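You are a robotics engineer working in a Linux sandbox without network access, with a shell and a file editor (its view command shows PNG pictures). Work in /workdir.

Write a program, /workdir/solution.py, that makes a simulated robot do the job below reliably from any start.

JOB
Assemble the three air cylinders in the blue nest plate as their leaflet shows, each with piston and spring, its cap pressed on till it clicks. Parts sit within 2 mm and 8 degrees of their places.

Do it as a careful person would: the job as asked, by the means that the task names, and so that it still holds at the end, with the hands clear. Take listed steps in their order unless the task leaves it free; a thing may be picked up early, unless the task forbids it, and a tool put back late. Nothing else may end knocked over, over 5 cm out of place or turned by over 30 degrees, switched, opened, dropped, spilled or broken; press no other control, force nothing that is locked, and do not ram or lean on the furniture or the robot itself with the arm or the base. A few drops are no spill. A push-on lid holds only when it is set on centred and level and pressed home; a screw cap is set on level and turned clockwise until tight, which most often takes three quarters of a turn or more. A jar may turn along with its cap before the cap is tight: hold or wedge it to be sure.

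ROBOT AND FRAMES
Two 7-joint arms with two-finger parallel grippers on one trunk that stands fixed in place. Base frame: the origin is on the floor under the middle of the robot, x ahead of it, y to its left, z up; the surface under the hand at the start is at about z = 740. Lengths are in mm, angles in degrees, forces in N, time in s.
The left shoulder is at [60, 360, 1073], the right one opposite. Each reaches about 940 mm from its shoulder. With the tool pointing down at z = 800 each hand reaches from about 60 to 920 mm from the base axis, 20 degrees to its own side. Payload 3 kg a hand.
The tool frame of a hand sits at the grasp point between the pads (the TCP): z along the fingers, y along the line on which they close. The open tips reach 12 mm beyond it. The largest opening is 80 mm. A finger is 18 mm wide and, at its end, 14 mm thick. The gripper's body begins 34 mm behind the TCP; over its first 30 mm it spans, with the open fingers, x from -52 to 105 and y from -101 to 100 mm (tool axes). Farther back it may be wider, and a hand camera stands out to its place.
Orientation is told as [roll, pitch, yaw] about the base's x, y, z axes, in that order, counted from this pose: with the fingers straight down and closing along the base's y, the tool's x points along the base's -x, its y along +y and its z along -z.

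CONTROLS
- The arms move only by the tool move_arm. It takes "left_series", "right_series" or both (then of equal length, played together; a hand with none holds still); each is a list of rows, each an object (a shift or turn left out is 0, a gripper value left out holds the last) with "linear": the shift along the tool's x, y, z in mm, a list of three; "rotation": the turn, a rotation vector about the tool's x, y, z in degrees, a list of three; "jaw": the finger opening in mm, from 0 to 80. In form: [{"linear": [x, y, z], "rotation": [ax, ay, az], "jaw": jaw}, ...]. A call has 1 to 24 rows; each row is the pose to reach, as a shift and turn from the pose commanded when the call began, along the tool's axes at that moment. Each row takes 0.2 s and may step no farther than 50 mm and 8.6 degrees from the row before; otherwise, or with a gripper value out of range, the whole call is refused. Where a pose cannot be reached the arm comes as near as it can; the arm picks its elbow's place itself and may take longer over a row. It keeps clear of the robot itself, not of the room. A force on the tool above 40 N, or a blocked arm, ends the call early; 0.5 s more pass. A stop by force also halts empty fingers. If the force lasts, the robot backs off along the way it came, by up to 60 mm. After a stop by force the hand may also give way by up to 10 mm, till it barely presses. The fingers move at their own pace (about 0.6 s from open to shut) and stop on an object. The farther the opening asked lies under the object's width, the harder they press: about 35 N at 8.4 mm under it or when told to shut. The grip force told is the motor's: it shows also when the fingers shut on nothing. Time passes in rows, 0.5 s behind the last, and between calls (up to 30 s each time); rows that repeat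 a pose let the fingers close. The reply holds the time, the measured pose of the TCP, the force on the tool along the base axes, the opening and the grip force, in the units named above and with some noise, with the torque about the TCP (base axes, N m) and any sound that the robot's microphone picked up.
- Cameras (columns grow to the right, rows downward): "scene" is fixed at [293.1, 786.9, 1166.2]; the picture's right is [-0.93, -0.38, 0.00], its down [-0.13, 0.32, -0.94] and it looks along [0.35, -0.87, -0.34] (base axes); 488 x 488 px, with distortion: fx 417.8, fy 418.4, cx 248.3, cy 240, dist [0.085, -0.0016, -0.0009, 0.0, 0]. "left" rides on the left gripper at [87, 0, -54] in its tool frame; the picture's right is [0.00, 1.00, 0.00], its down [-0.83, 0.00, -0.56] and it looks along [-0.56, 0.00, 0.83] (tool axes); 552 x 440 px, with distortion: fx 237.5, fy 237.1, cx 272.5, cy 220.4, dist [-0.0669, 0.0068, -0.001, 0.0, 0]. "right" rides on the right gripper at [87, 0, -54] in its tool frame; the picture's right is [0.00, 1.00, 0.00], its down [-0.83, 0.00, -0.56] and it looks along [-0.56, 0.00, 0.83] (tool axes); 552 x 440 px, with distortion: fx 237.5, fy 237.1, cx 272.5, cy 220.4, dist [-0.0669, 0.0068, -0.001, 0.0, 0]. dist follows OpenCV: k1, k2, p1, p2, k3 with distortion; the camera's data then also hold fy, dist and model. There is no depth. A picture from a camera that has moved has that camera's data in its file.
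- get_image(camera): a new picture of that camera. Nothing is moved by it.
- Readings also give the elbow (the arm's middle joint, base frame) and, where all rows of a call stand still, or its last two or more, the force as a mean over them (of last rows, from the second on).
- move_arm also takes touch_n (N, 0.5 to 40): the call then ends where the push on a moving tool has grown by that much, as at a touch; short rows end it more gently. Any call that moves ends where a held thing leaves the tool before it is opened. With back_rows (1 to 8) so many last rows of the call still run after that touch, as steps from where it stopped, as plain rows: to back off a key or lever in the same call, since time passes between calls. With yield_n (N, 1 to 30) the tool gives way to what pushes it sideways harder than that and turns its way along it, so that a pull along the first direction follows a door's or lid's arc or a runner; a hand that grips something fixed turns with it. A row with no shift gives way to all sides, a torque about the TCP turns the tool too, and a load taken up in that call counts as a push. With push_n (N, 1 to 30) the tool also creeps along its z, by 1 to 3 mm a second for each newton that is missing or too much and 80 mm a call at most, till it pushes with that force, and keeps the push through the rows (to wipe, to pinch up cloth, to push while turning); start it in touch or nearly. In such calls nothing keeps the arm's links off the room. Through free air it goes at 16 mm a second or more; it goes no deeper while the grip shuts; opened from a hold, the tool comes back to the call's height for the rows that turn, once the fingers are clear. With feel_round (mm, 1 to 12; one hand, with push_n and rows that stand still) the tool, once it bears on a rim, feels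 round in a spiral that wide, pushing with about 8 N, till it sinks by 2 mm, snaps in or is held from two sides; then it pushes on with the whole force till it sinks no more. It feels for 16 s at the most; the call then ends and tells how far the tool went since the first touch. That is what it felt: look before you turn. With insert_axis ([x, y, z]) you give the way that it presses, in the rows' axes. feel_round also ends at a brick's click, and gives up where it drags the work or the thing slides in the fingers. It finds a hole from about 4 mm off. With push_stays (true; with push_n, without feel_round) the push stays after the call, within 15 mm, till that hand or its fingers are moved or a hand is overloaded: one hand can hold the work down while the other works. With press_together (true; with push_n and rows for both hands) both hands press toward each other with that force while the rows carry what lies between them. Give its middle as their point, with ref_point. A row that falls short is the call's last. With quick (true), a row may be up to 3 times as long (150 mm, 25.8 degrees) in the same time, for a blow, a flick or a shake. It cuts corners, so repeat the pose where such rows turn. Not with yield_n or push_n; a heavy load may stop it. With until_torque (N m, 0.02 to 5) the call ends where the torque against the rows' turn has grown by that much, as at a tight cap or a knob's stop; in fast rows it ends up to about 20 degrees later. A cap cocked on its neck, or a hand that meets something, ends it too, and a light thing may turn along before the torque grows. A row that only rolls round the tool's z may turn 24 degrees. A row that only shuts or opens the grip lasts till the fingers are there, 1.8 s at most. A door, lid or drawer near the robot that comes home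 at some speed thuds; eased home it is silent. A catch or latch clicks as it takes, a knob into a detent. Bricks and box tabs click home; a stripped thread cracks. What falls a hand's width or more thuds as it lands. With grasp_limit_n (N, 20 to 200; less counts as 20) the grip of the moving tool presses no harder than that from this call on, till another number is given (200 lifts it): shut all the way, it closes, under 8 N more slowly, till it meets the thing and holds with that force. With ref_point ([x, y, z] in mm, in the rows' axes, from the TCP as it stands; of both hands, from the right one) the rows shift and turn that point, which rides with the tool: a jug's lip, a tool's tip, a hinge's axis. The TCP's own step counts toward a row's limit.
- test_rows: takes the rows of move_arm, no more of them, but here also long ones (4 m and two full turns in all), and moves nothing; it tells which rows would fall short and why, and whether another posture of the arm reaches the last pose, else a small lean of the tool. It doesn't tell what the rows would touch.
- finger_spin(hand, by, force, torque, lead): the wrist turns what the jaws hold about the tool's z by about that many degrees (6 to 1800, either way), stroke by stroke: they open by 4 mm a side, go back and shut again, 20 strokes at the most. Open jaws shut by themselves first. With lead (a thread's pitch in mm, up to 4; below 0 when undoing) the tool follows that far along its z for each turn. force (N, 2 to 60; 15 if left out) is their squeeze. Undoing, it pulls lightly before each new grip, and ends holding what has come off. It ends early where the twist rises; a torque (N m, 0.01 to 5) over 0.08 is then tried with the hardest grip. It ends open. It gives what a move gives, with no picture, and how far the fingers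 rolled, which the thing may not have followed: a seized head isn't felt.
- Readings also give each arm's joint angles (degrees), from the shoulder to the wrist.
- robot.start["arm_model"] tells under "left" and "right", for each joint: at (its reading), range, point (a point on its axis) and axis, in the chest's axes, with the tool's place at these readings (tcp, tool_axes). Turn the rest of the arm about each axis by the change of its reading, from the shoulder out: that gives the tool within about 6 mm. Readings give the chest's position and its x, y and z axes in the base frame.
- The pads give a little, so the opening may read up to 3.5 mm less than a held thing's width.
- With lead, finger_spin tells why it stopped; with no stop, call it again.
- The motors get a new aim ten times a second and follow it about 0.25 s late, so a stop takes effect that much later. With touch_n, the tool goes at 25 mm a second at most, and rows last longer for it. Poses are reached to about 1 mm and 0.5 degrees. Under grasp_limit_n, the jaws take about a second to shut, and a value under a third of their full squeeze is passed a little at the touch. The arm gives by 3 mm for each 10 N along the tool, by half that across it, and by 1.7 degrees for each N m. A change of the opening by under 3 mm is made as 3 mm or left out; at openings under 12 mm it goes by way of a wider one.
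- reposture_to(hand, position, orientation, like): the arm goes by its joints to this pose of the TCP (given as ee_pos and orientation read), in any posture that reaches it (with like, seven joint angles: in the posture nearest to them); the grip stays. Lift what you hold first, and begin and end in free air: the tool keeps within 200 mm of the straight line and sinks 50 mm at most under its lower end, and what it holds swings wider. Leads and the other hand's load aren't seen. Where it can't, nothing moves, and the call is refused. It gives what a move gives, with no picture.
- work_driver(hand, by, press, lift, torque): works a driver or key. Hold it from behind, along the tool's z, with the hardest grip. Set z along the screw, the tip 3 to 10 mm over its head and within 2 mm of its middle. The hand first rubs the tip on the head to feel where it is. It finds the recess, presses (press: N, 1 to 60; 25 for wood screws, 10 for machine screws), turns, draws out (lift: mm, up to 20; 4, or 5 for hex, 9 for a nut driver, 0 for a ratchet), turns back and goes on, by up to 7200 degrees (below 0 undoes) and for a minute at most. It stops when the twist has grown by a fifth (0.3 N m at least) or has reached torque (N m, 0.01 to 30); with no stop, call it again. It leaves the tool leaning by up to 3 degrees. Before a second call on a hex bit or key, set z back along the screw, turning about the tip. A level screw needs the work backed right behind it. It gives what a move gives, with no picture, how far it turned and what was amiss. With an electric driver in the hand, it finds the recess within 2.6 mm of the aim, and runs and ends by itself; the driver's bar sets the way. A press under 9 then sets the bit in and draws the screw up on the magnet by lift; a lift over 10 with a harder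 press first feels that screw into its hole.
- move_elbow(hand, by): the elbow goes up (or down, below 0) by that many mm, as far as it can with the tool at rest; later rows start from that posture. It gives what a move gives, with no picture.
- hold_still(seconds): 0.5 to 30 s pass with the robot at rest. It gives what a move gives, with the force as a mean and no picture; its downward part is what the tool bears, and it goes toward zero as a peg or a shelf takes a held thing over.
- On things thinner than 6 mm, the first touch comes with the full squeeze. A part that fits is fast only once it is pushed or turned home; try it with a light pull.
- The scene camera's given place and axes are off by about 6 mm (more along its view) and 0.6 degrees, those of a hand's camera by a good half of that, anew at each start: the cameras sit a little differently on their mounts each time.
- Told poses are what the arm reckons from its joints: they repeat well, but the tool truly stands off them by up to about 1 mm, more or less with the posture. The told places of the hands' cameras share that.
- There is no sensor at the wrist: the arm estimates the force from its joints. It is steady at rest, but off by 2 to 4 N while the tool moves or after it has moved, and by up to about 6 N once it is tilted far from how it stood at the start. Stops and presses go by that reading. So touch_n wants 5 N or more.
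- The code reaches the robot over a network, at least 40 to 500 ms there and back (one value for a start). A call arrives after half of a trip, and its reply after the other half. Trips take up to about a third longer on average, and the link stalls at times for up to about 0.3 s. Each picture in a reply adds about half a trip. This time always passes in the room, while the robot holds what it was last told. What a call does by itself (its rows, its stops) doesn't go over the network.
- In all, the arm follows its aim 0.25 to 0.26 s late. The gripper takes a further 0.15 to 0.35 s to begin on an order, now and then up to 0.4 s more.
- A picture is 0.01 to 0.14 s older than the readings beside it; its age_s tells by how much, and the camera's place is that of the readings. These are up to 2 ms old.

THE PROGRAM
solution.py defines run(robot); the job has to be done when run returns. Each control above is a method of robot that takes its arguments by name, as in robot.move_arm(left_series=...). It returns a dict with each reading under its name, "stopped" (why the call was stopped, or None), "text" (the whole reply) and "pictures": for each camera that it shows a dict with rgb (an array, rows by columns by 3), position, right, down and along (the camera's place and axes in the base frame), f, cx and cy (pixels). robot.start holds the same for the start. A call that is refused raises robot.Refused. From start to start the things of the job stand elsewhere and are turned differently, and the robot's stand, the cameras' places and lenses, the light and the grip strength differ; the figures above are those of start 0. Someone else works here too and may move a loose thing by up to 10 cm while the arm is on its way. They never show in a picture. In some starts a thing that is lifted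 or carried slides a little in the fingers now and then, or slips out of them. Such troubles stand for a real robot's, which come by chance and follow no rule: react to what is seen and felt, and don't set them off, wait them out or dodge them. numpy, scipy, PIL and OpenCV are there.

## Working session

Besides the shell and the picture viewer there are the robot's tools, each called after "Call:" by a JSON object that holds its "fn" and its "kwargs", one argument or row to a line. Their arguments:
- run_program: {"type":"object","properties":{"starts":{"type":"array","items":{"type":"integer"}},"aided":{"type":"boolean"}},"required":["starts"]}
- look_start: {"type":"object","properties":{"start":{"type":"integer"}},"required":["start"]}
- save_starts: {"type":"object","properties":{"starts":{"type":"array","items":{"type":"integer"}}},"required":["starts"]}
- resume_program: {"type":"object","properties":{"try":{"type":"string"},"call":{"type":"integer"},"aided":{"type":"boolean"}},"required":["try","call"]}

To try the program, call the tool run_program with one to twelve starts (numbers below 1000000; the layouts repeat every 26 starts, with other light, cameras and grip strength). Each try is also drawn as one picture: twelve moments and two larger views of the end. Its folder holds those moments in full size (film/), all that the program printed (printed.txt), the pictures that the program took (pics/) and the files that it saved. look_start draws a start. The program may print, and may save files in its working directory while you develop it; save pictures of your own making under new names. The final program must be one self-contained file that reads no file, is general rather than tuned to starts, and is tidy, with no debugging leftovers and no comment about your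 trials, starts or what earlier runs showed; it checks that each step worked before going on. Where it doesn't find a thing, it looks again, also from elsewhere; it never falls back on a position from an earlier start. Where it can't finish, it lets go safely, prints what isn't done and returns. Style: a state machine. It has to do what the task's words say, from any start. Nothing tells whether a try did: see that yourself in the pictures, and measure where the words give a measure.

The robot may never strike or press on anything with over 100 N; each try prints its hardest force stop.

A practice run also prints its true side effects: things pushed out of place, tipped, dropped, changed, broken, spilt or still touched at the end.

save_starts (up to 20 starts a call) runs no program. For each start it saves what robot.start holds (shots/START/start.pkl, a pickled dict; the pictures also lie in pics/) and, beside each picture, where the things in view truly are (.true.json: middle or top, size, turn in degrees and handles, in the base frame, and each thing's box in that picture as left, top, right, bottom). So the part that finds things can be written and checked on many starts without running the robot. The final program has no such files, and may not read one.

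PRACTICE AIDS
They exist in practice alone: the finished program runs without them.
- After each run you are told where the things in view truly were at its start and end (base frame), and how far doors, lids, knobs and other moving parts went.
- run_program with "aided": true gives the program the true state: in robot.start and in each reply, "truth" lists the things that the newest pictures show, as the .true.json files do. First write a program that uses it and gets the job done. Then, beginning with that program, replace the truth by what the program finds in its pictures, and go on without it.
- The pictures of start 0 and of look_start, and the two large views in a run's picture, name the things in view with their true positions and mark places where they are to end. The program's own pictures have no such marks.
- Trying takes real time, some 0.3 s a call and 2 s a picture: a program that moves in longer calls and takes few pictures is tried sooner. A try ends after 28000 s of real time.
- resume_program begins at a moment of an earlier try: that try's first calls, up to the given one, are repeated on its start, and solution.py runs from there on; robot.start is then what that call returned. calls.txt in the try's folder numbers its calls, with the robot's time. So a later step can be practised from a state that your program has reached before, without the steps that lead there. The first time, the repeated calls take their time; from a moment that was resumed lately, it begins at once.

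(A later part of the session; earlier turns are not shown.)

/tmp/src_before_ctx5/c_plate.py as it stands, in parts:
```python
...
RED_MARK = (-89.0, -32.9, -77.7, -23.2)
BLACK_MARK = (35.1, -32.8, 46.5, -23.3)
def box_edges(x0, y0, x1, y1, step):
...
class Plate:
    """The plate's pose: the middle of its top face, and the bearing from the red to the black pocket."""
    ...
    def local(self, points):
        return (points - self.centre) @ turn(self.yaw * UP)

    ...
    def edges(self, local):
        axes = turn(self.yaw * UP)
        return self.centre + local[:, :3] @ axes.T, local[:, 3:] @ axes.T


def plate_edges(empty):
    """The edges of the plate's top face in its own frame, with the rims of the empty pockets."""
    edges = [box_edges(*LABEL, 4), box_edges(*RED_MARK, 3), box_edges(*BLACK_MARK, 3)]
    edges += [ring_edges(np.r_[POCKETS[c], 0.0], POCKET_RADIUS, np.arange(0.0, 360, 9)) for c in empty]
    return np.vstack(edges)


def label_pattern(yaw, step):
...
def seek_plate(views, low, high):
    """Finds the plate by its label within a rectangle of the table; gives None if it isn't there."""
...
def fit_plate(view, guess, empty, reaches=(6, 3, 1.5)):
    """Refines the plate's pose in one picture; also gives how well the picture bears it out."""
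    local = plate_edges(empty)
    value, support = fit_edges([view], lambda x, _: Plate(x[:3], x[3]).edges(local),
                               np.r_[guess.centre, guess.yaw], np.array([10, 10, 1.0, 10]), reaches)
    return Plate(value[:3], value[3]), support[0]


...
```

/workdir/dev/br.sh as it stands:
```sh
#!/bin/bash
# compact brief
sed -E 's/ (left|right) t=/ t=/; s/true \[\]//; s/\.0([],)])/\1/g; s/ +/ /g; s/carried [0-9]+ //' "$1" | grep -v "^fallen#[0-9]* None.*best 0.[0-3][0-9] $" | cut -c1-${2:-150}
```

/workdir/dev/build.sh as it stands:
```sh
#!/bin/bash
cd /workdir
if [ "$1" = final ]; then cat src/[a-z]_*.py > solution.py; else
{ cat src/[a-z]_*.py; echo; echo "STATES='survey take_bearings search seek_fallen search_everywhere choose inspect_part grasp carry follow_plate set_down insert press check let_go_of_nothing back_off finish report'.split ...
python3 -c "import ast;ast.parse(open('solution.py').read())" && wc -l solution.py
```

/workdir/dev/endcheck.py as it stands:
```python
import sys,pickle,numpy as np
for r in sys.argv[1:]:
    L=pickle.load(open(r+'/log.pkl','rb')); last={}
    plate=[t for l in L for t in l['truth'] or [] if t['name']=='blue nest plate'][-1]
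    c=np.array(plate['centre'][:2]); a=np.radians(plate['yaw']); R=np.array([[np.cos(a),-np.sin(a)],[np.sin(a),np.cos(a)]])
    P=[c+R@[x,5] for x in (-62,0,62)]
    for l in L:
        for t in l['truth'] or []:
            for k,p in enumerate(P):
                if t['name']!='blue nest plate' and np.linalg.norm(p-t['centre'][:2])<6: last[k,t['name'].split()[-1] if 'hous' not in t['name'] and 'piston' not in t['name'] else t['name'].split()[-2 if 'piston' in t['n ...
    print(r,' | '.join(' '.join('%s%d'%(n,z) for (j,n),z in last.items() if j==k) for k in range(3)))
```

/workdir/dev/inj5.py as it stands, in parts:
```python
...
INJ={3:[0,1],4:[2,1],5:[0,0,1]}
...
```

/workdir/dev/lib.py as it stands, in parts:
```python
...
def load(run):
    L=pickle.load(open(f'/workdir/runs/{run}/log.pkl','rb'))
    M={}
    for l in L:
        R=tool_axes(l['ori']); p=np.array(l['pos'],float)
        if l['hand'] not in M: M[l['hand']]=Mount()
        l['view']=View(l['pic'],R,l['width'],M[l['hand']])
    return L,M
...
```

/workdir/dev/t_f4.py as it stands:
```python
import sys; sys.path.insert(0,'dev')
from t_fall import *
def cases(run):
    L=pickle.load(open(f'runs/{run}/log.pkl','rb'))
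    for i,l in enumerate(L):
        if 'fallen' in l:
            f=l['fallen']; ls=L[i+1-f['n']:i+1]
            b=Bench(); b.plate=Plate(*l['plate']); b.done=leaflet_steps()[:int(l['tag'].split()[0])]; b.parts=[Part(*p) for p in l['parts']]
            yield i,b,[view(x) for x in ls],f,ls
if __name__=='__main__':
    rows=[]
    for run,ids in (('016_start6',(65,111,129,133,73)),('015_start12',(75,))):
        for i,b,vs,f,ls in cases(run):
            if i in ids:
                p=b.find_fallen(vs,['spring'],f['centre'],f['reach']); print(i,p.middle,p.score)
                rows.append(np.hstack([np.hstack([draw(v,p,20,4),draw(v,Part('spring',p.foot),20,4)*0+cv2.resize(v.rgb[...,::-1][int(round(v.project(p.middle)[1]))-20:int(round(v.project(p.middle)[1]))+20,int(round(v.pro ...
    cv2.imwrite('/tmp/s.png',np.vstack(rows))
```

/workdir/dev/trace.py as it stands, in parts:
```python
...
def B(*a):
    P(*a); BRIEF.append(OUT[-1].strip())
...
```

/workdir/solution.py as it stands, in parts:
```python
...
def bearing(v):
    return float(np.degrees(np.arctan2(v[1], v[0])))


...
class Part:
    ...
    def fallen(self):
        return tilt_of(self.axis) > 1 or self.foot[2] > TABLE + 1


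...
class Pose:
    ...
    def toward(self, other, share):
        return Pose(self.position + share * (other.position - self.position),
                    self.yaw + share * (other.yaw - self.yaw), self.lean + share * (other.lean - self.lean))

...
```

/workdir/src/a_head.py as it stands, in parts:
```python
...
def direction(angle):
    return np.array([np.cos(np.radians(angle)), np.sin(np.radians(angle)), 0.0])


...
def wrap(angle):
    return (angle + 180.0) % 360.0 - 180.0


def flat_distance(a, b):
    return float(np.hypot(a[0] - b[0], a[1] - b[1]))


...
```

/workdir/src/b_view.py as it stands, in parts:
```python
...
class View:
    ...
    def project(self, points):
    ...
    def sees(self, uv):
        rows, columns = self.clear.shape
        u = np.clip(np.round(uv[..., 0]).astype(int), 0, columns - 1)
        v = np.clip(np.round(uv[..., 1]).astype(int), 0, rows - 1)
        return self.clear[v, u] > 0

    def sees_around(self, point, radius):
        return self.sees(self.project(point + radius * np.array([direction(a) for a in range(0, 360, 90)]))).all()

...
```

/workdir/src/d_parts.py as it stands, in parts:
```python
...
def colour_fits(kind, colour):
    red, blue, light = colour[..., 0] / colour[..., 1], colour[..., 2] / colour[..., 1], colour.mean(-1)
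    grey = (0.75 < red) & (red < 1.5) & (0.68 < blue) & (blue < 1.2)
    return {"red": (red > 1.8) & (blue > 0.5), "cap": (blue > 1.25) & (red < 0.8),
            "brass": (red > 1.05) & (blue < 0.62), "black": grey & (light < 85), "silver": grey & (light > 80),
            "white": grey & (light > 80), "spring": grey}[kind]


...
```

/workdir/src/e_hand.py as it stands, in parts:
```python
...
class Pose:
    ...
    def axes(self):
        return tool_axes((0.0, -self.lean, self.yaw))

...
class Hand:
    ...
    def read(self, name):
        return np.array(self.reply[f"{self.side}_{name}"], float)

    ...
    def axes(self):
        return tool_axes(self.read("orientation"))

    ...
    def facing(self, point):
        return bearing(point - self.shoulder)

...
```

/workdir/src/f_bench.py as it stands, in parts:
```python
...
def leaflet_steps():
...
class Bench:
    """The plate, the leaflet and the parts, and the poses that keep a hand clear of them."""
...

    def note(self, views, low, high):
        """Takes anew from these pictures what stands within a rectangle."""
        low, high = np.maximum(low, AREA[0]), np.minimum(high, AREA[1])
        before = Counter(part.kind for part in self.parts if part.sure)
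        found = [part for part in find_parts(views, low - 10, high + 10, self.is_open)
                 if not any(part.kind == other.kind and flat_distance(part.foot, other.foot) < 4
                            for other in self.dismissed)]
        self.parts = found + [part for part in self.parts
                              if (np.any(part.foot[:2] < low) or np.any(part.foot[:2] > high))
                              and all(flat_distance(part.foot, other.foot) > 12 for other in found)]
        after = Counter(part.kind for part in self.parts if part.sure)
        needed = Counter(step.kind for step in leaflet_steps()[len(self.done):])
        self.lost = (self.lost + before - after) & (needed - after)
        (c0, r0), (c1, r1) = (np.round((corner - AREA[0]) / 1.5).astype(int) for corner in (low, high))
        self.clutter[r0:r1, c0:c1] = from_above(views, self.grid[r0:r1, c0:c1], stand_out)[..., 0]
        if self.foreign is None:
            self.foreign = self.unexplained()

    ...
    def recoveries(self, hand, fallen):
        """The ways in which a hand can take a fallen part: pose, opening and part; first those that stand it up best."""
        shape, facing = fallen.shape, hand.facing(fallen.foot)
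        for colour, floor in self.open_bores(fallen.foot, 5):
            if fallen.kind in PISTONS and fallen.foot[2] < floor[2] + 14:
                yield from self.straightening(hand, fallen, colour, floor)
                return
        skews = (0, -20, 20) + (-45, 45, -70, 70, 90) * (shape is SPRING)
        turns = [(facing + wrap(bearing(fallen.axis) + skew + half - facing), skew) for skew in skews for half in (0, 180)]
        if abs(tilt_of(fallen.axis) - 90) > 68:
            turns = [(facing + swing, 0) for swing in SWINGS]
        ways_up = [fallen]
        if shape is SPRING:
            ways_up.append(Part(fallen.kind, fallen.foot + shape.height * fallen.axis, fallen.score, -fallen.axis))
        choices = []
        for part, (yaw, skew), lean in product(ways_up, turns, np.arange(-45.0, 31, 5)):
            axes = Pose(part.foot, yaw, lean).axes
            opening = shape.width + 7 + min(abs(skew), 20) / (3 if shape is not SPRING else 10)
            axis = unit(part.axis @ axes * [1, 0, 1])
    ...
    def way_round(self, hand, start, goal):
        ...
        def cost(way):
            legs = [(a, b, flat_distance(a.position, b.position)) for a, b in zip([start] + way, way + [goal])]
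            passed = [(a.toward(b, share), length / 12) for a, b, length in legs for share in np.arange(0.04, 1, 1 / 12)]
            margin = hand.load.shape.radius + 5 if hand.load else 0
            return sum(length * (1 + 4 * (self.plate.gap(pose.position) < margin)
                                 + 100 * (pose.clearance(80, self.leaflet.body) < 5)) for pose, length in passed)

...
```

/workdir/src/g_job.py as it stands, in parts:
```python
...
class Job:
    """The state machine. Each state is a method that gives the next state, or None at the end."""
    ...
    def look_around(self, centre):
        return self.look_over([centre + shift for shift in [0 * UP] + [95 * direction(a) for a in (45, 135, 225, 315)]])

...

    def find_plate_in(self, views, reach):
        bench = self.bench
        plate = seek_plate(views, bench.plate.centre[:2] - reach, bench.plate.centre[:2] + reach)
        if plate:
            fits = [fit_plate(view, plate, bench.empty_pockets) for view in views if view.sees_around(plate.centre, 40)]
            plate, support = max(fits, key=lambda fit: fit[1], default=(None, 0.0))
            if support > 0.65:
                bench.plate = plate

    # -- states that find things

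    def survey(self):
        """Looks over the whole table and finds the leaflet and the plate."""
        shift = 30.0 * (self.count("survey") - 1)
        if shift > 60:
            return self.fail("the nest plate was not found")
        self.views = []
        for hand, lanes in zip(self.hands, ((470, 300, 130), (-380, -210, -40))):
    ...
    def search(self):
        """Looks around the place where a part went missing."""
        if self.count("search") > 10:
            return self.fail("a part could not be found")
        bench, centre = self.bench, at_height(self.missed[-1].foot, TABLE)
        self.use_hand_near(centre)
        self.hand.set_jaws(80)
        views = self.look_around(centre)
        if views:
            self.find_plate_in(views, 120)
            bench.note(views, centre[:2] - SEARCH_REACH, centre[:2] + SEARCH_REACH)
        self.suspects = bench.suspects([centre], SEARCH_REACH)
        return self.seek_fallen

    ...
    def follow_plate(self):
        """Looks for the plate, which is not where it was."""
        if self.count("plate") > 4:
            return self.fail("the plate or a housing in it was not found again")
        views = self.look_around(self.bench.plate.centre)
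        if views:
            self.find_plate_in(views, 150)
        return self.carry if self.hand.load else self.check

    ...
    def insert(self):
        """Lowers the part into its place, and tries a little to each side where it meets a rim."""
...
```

```bash
cd /workdir && python3 - <<'E'
p='src/c_plate.py'; s=open(p).read()
s=s.replace('''        return self.centre + local[:, :3] @ axes.T, local[:, 3:] @ axes.T
''','''        return self.centre + local[:, :3] @ axes.T, local[:, 3:] @ axes.T

    def right_way_round(self, view):
        """Whether a picture shows the label's red or black mark, and each that it shows in its colour."""
        marks = {colour: self.edges(box_edges(*np.add(box, (3, 3, -3, -3)), 1))[0]
                 for colour, box in (("red", RED_MARK), ("black", BLACK_MARK))}
        shown = [colour_fits(colour, view.colour(mark)) for colour, mark in marks.items()
                 if view.sees(view.project(mark)).all()]
        return bool(shown) and all(shown)
''')
open(p,'w').write(s)
p='src/g_job.py'; s=open(p).read()
a=s.index('    def find_plate_in'); b=s.index('    # -- states that find things')
s=s[:a]+s[b:]
s=s.replace('self.find_plate_in(','self.bench.find_plate(').replace('            self.bench.find_plate(views, 120)','            bench.find_plate(views, 120)').replace('        self.bench.find_plate(views, 300)','        bench.find_plate(views, 300)')
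open(p,'w').write(s)
p='src/f_bench.py'; s=open(p).read()
s=s.replace('''    def note(self, views''','''    def find_plate(self, views, reach):
        """Takes the plate's pose anew from these pictures, if they show it within `reach` of where it was."""
        centre = self.plate.centre[:2]
        fits = [(view, *fit_plate(view, guess, self.empty_pockets))
                for guess in filter(None, (self.plate, seek_plate(views, centre - reach, centre + reach)))
                for view in views if view.sees_around(guess.centre, 40)]
        fits = [(support, plate) for view, plate, support in fits if support > 0.65 and plate.right_way_round(view)]
        if fits:
            self.plate = max(fits, key=lambda fit: fit[0])[1]

    def note(self, views''')
open(p,'w').write(s)
E
grep -n "find_plate" src/*.py
cat > dev/t_pl.py <<'E'
import sys; sys.path.insert(0,'dev')
from t_f4 import *
import itertools
rng=np.random.default_rng(0)
for run in sys.argv[1:]:
    run=run.split('/')[-1]
    try: L=pickle.load(open(f'runs/{run}/log.pkl','rb'))
    except Exception: continue
    for tag,g in itertools.groupby(enumerate(L),key=lambda e:e[1]['tag']):
        g=list(g)
        if not tag.endswith(('search','follow_plate')): continue
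        g=g[:5]; ls=[l for _,l in g]
        tr=[t for l in L[max(g[0][0]-3,0):g[-1][0]+1] for t in l['truth'] or [] if 'plate' in t['name']]
        if not tr or 'parts' not in ls[0]: continue
        t=tr[-1]; vs=[view(l) for l in ls]; out=[]
        for shift in (0,60):
            b=Bench(); b.plate=p0=Plate(ls[0]['plate'][0]+shift*direction(rng.uniform(0,360)),ls[0]['plate'][1]); b.done=leaflet_steps()[:int(tag.split()[0])]
            b.find_plate(vs,120)
            out.append('kept' if b.plate is p0 else '%.1f/%.1f'%(flat_distance(b.plate.centre,t['centre']),wrap(b.plate.yaw-t['yaw'])))
        print(run,g[0][0],tag,'was off %.0f'%flat_distance(ls[0]['plate'][0],t['centre']),'views at %.0f'%flat_distance(vs[0].eye,t['centre']),out,flush=True)
E
python3 dev/t_pl.py runs/018* runs/019* runs/02[0134]* 2>&1 | tail -90
```

```text
src/f_bench.py:84:    def find_plate(self, views, reach):
src/g_job.py:187:            bench.find_plate(views, 120)
src/g_job.py:226:        bench.find_plate(views, 300)
src/g_job.py:347:            self.bench.find_plate(views, 150)
018_start12 360 8 search was off 1 views at 137 ['1.4/-0.1', '1.4/-0.1']
018_start12 375 9 search was off 1 views at 226 ['1.3/-0.1', '1.3/-0.1']
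018_start12 393 10 search was off 0 views at 26 ['kept', 'kept']
018_start16 42 0 search was off 1 views at 308 ['kept', 'kept']
018_start16 57 1 search was off 1 views at 15 ['1.0/-0.5', '1.0/-0.5']
018_start16 85 3 search was off 1 views at 54 ['1.1/-0.5', '1.1/-0.5']
018_start16 113 5 search was off 1 views at 68 ['1.0/-0.5', '1.0/-0.5']
018_start16 128 5 search was off 1 views at 168 ['kept', 'kept']
018_start16 148 6 search was off 1 views at 127 ['kept', 'kept']
018_start16 159 6 search was off 1 views at 54 ['1.0/-0.5', '1.0/-0.5']
018_start16 187 8 search was off 1 views at 69 ['1.3/-0.5', '1.3/-0.5']
018_start16 243 10 search was off 1 views at 16 ['1.0/-0.5', '1.0/-0.5']
018_start2 108 1 search was off 1 views at 22 ['0.6/-0.4', '0.6/-0.4']
018_start2 132 2 search was off 1 views at 239 ['kept', 'kept']
018_start2 157 3 search was off 1 views at 84 ['0.7/-0.4', '0.7/-0.4']
018_start2 170 3 search was off 1 views at 123 ['0.5/-0.4', '0.5/-0.4']
018_start2 183 3 search was off 0 views at 123 ['0.7/-0.4', '0.7/-0.4']
018_start2 198 3 search was off 1 views at 298 ['2.0/-0.4', '2.1/-0.4']
018_start2 226 5 search was off 1 views at 39 ['0.7/-0.4', 'kept']
018_start2 241 5 search was off 1 views at 179 ['0.5/-0.4', '0.5/-0.4']
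018_start2 256 5 search was off 0 views at 306 ['0.2/-0.4', '0.2/-0.4']
018_start2 272 5 search was off 0 views at 188 ['0.3/-0.4', '0.3/-0.4']
018_start2 287 5 search was off 0 views at 292 ['2.0/-0.3', '2.2/-0.3']
018_start2 311 6 search was off 1 views at 83 ['0.8/-0.4', '0.8/-0.4']
018_start2 340 8 search was off 1 views at 41 ['0.7/-0.4', 'kept']
018_start20 51 1 search was off 1 views at 25 ['0.6/0.1', 'kept']
018_start20 79 3 search was off 1 views at 63 ['0.7/0.1', '0.7/0.1']
018_start20 107 5 search was off 0 views at 66 ['0.4/0.1', '0.4/0.1']
018_start20 122 5 search was off 0 views at 177 ['0.6/0.0', '0.6/0.0']
018_start20 146 6 search was off 1 views at 64 ['0.7/0.1', '0.7/0.1']
018_start20 174 8 search was off 0 views at 66 ['0.3/0.1', '0.3/0.1']
018_start20 267 10 search was off 1 views at 25 ['0.6/0.1', 'kept']
019_start14 74 7 search was off 1 views at 397 ['kept', 'kept']
019_start14 108 11 search was off 0 views at 247 ['kept', 'kept']
019_start21 47 1 search was off 0 views at 300 ['kept', 'kept']
019_start7 76 8 follow_plate was off 1 views at 17 ['1.2/-0.4', '1.2/-0.4']
020_start17 54 3 search was off 1 views at 199 ['kept', 'kept']
020_start17 61 3 search was off 1 views at 73 ['1.2/0.6', '1.2/0.7']
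020_start17 84 3 search was off 1 views at 140 ['kept', 'kept']
020_start17 99 3 search was off 1 views at 142 ['kept', 'kept']
020_start17 113 3 search was off 1 views at 143 ['kept', 'kept']
020_start17 143 6 search was off 1 views at 331 ['kept', 'kept']
020_start18 67 6 search was off 1 views at 299 ['kept', 'kept']
020_start18 94 11 search was off 1 views at 164 ['0.6/0.2', 'kept']
020_start24 46 1 search was off 1 views at 327 ['kept', 'kept']
020_start24 57 2 search was off 1 views at 247 ['kept', 'kept']
020_start24 100 11 search was off 1 views at 101 ['0.6/0.0', 'kept']
021_start36 59 3 search was off 0 views at 78 ['0.5/-0.2', '0.5/-0.2']
021_start37 59 3 search was off 1 views at 56 ['1.2/0.1', '1.2/0.1']
021_start45 59 3 search was off 0 views at 68 ['0.4/-0.2', '0.4/-0.2']
021_start45 83 4 search was off 1 views at 19 ['0.6/-0.3', '0.6/-0.3']
021_start48 59 3 search was off 1 views at 73 ['0.6/-0.5', '0.6/-0.5']
023_start14 63 4 search was off 1 views at 20 ['0.7/-0.3', '0.7/-0.3']
023_start14 87 5 search was off 1 views at 73 ['0.4/-0.4', '0.4/-0.4']
023_start14 104 5 search was off 2 views at 220 ['1.2/0.1', 'kept']
023_start14 112 5 follow_plate was off 1 views at 24 ['1.0/0.1', '1.0/0.1']
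023_start14 121 5 follow_plate was off 1 views at 24 ['0.9/0.1', '0.9/0.1']
023_start14 127 5 follow_plate was off 1 views at 24 ['0.8/0.1', '0.8/0.1']
023_start14 133 5 follow_plate was off 1 views at 24 ['1.0/0.1', '1.0/0.1']
023_start14 139 5 search was off 1 views at 226 ['kept', 'kept']
023_start21 51 2 search was off 1 views at 255 ['kept', 'kept']
023_start21 67 3 search was off 1 views at 72 ['0.4/-0.1', '0.4/-0.1']
023_start21 84 3 follow_plate was off 5 views at 14 ['0.9/0.3', '0.9/0.3']
023_start21 97 4 search was off 1 views at 17 ['1.1/0.1', '1.1/0.1']
023_start21 113 4 search was off 1 views at 238 ['0.5/0.1', '0.5/0.1']
023_start21 128 4 search was off 1 views at 281 ['0.9/0.0', '0.8/0.0']
023_start21 152 5 search was off 1 views at 70 ['1.1/0.1', '1.1/0.1']
023_start21 172 5 follow_plate was off 0 views at 21 ['1.1/0.1', '1.1/0.1']
023_start21 181 5 follow_plate was off 1 views at 23 ['0.9/0.1', '0.9/0.1']
023_start21 189 5 search was off 1 views at 169 ['0.4/0.1', '0.4/0.1']
023_start21 197 5 follow_plate was off 1 views at 22 ['1.0/0.1', '1.0/0.1']
023_start21 206 5 follow_plate was off 1 views at 22 ['1.2/0.2', '1.2/0.2']
023_start7 59 3 search was off 1 views at 62 ['0.8/-0.4', '0.8/-0.4']
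023_start7 74 4 search was off 1 views at 12 ['1.1/-0.4', '1.1/-0.4']
024_start10 46 1 search was off 0 views at 287 ['kept', 'kept']
024_start10 65 3 search was off 0 views at 78 ['0.9/-0.2', '0.9/-0.2']
024_start10 89 3 search was off 1 views at 77 ['0.8/-0.2', '0.8/-0.2']
024_start10 121 5 search was off 0 views at 47 ['0.4/-0.2', '0.4/-0.2']
024_start10 145 5 search was off 1 views at 46 ['0.4/-0.2', '0.4/-0.2']
024_start14 63 4 search was off 1 views at 19 ['0.9/-0.3', '1.0/-0.3']
024_start14 83 4 search was off 1 views at 19 ['1.0/-0.3', '1.0/-0.3']
024_start14 107 5 search was off 1 views at 73 ['1.0/-0.3', '1.1/-0.3']
024_start14 127 5 search was off 1 views at 75 ['1.2/-0.3', '1.2/-0.3']
024_start21 47 1 search was off 1 views at 300 ['kept', 'kept']
024_start9 51 2 search was off 0 views at 338 ['0.4/0.5', 'kept']
024_start9 68 3 search was off 1 views at 43 ['0.4/0.2', 'kept']
024_start9 96 3 follow_plate was off 58 views at 65 ['0.5/0.2', '0.5/0.2']
024_start9 108 3 search was off 0 views at 45 ['0.4/0.2', 'kept']
024_start9 131 3 search was off 0 views at 182 ['0.3/0.2', '0.3/0.2']
024_start9 159 5 search was off 1 views at 79 ['0.8/0.3', '0.8/0.3']
```

```bash
cd /workdir && python3 - <<'E'
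p='src/g_job.py'; s=open(p).read()
s=s.replace('''        views = self.look_around(self.bench.plate.centre)
        if views:
            self.bench.find_plate(views, 150)
''','''        centre = self.bench.plate.centre
        views = self.look_around(centre) + self.look_around(centre - 130 * direction(self.hand.facing(centre)))
        if views:
            self.bench.find_plate(views, 150)
''')
open(p,'w').write(s)
E
cat > dev/inj6.py <<'E'


# ======== development: the believed plate pose jumps, as if the plate had been moved
RNG=np.random.default_rng(); INJ={1:0,4:0,6:180,8:90,10:-90}
_carry=Job.carry
def _c2(self):
    k=len(self.bench.done)
    if k in INJ:
        p=self.bench.plate; self.bench.plate=Plate(p.centre+98*direction(INJ.pop(k)+RNG.uniform(-40,40)),p.yaw+RNG.uniform(-15,15))
        B('   plate believed at',self.bench.plate.centre,'was',p.centre)
    return _carry(self)
Job.carry=_c2
E
dev/build.sh dev/inj6.py
```

```text
1989 solution.py
```

Call:
{"fn": "run_program", "kwargs": {
  "starts": [9,19],
  "aided": true
}}

```text
start 9: the program ran to its end; ended at 1178 s after 577 calls; force stops 0; side effects: none; picture: runs/025_start9/film.png
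truly, at the start (base frame, mm): blue nest plate middle [568.0, 78.0, 749.0], turned 175.0 degrees; red cylinder housing middle [621.0, 164.0, 752.0], turned -103.0 degrees; white piston middle [752.0, 146.0, 759.0], turned 98.0 degrees; return spring middle [771.0, 234.0, 746.0], turned -115.0 degrees; silver cylinder housing middle [707.0, 359.0, 752.0], turned 176.0 degrees; white piston middle [584.0, -113.0, 759.0], turned -47.0 degrees; return spring middle [718.0, -61.0, 746.0], turned 78.0 degrees; black cylinder housing middle [837.0, 257.0, 752.0], turned 44.0 degrees; small brass piston middle [836.0, -121.0, 759.0], turned -15.0 degrees; return spring middle [695.0, -95.0, 746.0], turned -124.0 degrees; blue end cap middle [783.0, 338.0, 746.0], turned -147.0 degrees; blue end cap middle [818.0, 2.0, 746.0], turned 61.0 degrees; blue end cap middle [763.0, 92.0, 746.0], turned 24.0 degrees; solenoid coil middle [692.0, 456.0, 754.0], turned -85.0 degrees; brass thumb nut middle [628.0, 515.0, 747.0], turned 90.0 degrees; solenoid coil middle [692.0, 514.0, 754.0], turned -102.0 degrees
truly, at the end (base frame, mm): blue nest plate middle [568.0, 78.0, 749.0], turned 175.0 degrees; red cylinder housing middle [629.0, 69.0, 762.0], turned -121.0 degrees; white piston middle [567.0, 74.0, 772.0], turned 80.0 degrees; silver cylinder housing middle [567.0, 74.0, 762.0], turned 146.0 degrees; white piston middle [629.0, 69.0, 772.0], turned -56.0 degrees; black cylinder housing middle [505.0, 79.0, 762.0], turned 20.0 degrees; small brass piston middle [505.0, 79.0, 772.0], turned 11.0 degrees; blue end cap middle [629.0, 69.0, 777.0], turned -102.0 degrees; blue end cap middle [505.0, 79.0, 777.0], turned 103.0 degrees; blue end cap middle [567.0, 74.0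, 777.0], turned 15.0 degrees; solenoid coil middle [692.0, 456.0, 754.0], turned -85.0 degrees
                                                      
                                                                                                                                                                                                                                                                                                                                                                                                                
                                                                                                                                                                                                                                                                                                                                                                                                                
                                                                                                                                                                                                                                                                                                                                                                                                                
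                                                                                                                                                                                                                                                                                                                                                                                                                
                                                                                                                                                                                                                                                                                                                                                                                                                
                                                                                                                                                                                                                                                                                                                                                                                                                
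[12] report left t=1178   done 12 None

start 19: the program ran to its end; ended at 985 s after 579 calls; force stops 0; side effects: none; picture: runs/025_start19/film.png
truly, at the start (base frame, mm): blue nest plate middle [637.0, -48.0, 749.0], turned -118.0 degrees; red cylinder housing middle [482.0, 170.0, 752.0], turned 78.0 degrees; white piston middle [604.0, 103.0, 759.0], turned -156.0 degrees; return spring middle [782.0, -135.0, 746.0], turned -104.0 degrees; silver cylinder housing middle [470.0, 297.0, 752.0], turned -86.0 degrees; white piston middle [468.0, -212.0, 759.0], turned -134.0 degrees; return spring middle [374.0, -139.0, 746.0], turned 35.0 degrees; black cylinder housing middle [663.0, 115.0, 752.0], turned -40.0 degrees; small brass piston middle [753.0, -64.0, 759.0], turned 115.0 degrees; return spring middle [524.0, 8.0, 746.0], turned -143.0 degrees; blue end cap middle [552.0, 239.0, 746.0], turned -67.0 degrees; blue end cap middle [764.0, -7.0, 746.0], turned -74.0 degrees; blue end cap middle [618.0, 200.0, 746.0], turned 88.0 degrees; solenoid coil middle [592.0, 406.0, 754.0], turned -85.0 degrees; yellow coil cap middle [648.0, 405.0, 747.0], turned 90.0 degrees; pressure gauge middle [713.0, 405.0, 764.0], turned -90.0 degrees
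truly, at the end (base frame, mm): blue nest plate middle [637.0, -48.0, 749.0], turned -118.0 degrees; red cylinder housing middle [670.0, 4.0, 762.0], turned 72.0 degrees; white piston middle [642.0, -50.0, 772.0], turned -168.0 degrees; silver cylinder housing middle [642.0, -50.0, 762.0], turned -125.0 degrees; white piston middle [670.0, 4.0, 772.0], turned -114.0 degrees; black cylinder housing middle [612.0, -104.0, 762.0], turned -53.0 degrees; small brass piston middle [612.0, -104.0, 772.0], turned 117.0 degrees; blue end cap middle [670.0, 4.0, 777.0], turned -123.0 degrees; blue end cap middle [642.0, -50.0, 777.0], turned -63.0 degrees; blue end cap middle [612.0, -104.0, 777.0], turned 35.0 degrees; air cylinder leaflet middle [908.0, 25.0, 873.0], turned -88.0 degrees
                                                       
                                                                                                                                                                                                                                                                                                                                                                                                                
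                                                                                                                                                                                                                                                                                                                                                                                                                
                                                                                                                                                                                                                                                                                                                                                                                                                
                                                                                                                                                                                                                                                                                                                                                                                                                
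                                                                                                                                                                                                                                                                                                                                                                                                                
                                                                                                                                                                                                                                                                                                                                                                                                                
[12] report left t=985   done 12 None
```

```bash
cd /workdir; for s in 9 19; do dev/br.sh runs/025_start$s/brief.txt | cut -c1-200; echo ------; done; python3 dev/endcheck.py runs/025_start9 runs/025_start19
```

```text
plate believed at [665.3 64.7 758.1] was [568.2 78.1 758.1]
[1] follow_plate t=268
plate believed at [664.2 65.2 758. ] was [567.1 78.8 758. ]
[4] follow_plate t=487
plate believed at [473.3 106.3 758.1] was [567.3 78.6 758.1]
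[6] follow_plate t=654
plate believed at [511.4 159.3 758.1] was [567.3 78.9 758.1]
[8] follow_plate t=813
plate believed at [563.1 -19.7 757.9] was [568.4 78.2 757.9]
[10] follow_plate t=990
[11] set_down t=1102
carried 14316
------
plate believed at [ 713.8 -109.3 758.2] was [637.5 -47.8 758.2]
[1] set_down t=218
[1] follow_plate t=263
plate believed at [731. -75.5 757.5] was [636.9 -48.3 757.5]
[4] follow_plate t=420
plate believed at [546.8 -85.9 757.9] was [637.2 -48.1 757.9]
[6] follow_plate t=548
plate believed at [675.3 42.1 757.6] was [637. -48.1 757.6]
[8] follow_plate t=667
plate believed at [ 683.8 -134.2 758.2] was [637.3 -47.9 758.2]
[10] set_down t=804
[10] follow_plate t=847
carried 14460
------
runs/025_start9 red762 white772 spring765 cap777 | silver762 white772 spring765 cap777 | black762 brass772 spring765 cap777
runs/025_start19 red762 white772 spring765 cap777 | silver762 white772 spring765 cap777 | black762 brass772 spring765 cap777
```

```bash
cd /workdir && dev/build.sh final && awk 'length>120{print FILENAME":"FNR": "length}' src/*.py; python3 -m pyflakes solution.py 2>&1 | head; python3 - <<'E'
import ast,re,collections
s=open('/workdir/solution.py').read(); t=ast.parse(s)
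words=collections.Counter(re.findall(r'\w+',s))
for n in ast.walk(t):
    if isinstance(n,(ast.FunctionDef,ast.ClassDef)) and words[n.name]<2: print('unused def',n.name)
    if isinstance(n,ast.Name) and isinstance(n.ctx,ast.Store) and words[n.id]<2: print('unused',n.id,n.lineno)
    if isinstance(n,ast.alias) and words[n.asname or n.name]<2: print('unused import',n.name)
for f in ast.walk(t):
    if isinstance(f,ast.FunctionDef):
        st={n.id for n in ast.walk(f) if isinstance(n,ast.Name) and isinstance(n.ctx,ast.Store)}|{a.arg for a in f.args.args}
        ld={n.id for n in ast.walk(f) if isinstance(n,ast.Name) and isinstance(n.ctx,ast.Load)}
        if st-ld-{'_','self'}: print(f.name,st-ld-{'_','self'})
E
grep -n "#" solution.py | cut -c1-150; grep -n "print\|open(" solution.py
```

```text
1875 solution.py
src/f_bench.py:203: 121
src/f_bench.py:210: 123
src/f_bench.py:248: 121
python3.13: No module named pyflakes
unused def __str__
50:# ---------------------------------------------------------------- pictures
255:# ---------------------------------------------------------------- the nest plate
384:# ---------------------------------------------------------------- the parts
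389:    tiers: tuple            # its body as stacked cylinders: (radius, lowest, highest)
390:    rings: tuple            # the round edges seen from above: (radius, height, first and last angle from the far side)
391:    likely: float           # the least score at which a picture may be showing it
392:    walls: tuple = ()       # its straight edges: (radius, lowest, highest)
393:    face: tuple = ()        # where its colour shows: (radius, height)
394:    hollows: tuple = ()     # its bores: (radius, height of the floor)
395:    lines: tuple = ()       # round edges other than the rims of the tiers: (radius, height)
396:    tips: float = 0.0       # how far down the fingertips reach when they hold it
397:    lying: float = 90.0     # its tilt when it lies on its side
398:    steady: float = 30.0    # the tilt from which it rocks back onto its foot
654:# ---------------------------------------------------------------- fallen parts
805:# ---------------------------------------------------------------- the leaflet
841:# ---------------------------------------------------------------- the hands
857:    return np.array([[(-10, pad, -8), (10, pad + 16, 12)],          # fingertip
858:                     [(-11, pad, -34), (11, pad + 27, -8)],         # finger root
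859:                     [(-32, 0, -110), (32, 102, -34)],              # body
860:                     [(-52, 0, -110), (0, 50, -34)],                # its back
861:                     [(0, 0, -110), (108, 20, -45)],                # camera
862:                     [(-70, 0, -300), (70, 90, -110)]])             # wrist
909:    grip: np.ndarray        # its foot in the tool frame
910:    axis: np.ndarray        # its axis in the tool frame
911:    lean: float             # the lean of the tool at the grasp
912:    width: float = 0.0      # the opening that it was gripped at
913:    view: View = None       # the hand camera's picture right after the grasp
1099:# ---------------------------------------------------------------- what is on the table
1114:    gates: tuple        # where it has to pass a rim or a rod's tip
1115:    release: float      # where the fingers let it go
1116:    seat: float         # where it ends up
1156:        self.lost = Counter()       # the kinds of the parts that have gone missing
1157:        self.dismissed = []         # the parts that a close look did not bear out
1160:        self.foreign = None         # the mask of the things that don't belong to the job
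1398:# ---------------------------------------------------------------- the job
1441:    # -- getting about
1484:    # -- looking
1511:    # -- states that find things
1630:    # -- states that fetch a part
1767:    # -- states that fit a part
1831:    # -- states that deal with trouble
174:    """Where on a surface the pictures show the same fine pattern from different sides, as they do of print."""
638:            inside = np.all(spot[:2] > low) and np.all(spot[:2] < high) and is_open(spot)
1177:    def is_open(self, point):
1868:            print(f"Stopped: {self.trouble}. Not fitted: "
1871:            print("All three cylinders are assembled.")
```

```bash
cd /workdir && python3 - <<'E'
p='src/f_bench.py'; s=open(p).read()
s=s.replace('''"""The ways in which a hand can take a fallen part: pose, opening and part; first those that stand it up best."""''','''"""The ways for a hand to take a fallen part: pose, opening and part; first those that stand it up best."""''')
s=s.replace('''        turns = [(facing + wrap(bearing(fallen.axis) + skew + half - facing), skew) for skew in skews for half in (0, 180)]
''','''        turns = [(facing + wrap(bearing(fallen.axis) + skew + half - facing), skew)
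                 for skew in skews for half in (0, 180)]
''')
s=s.replace('''            passed = [(a.toward(b, share), length / 12) for a, b, length in legs for share in np.arange(0.04, 1, 1 / 12)]
''','''            passed = [(a.toward(b, share), length / 12)
                      for a, b, length in legs for share in np.arange(0.04, 1, 1 / 12)]
''')
open(p,'w').write(s)
E
dev/build.sh final; awk 'length>120' solution.py | wc -l; cp solution.py dev/final_v1.py
```

```text
1877 solution.py
0
```

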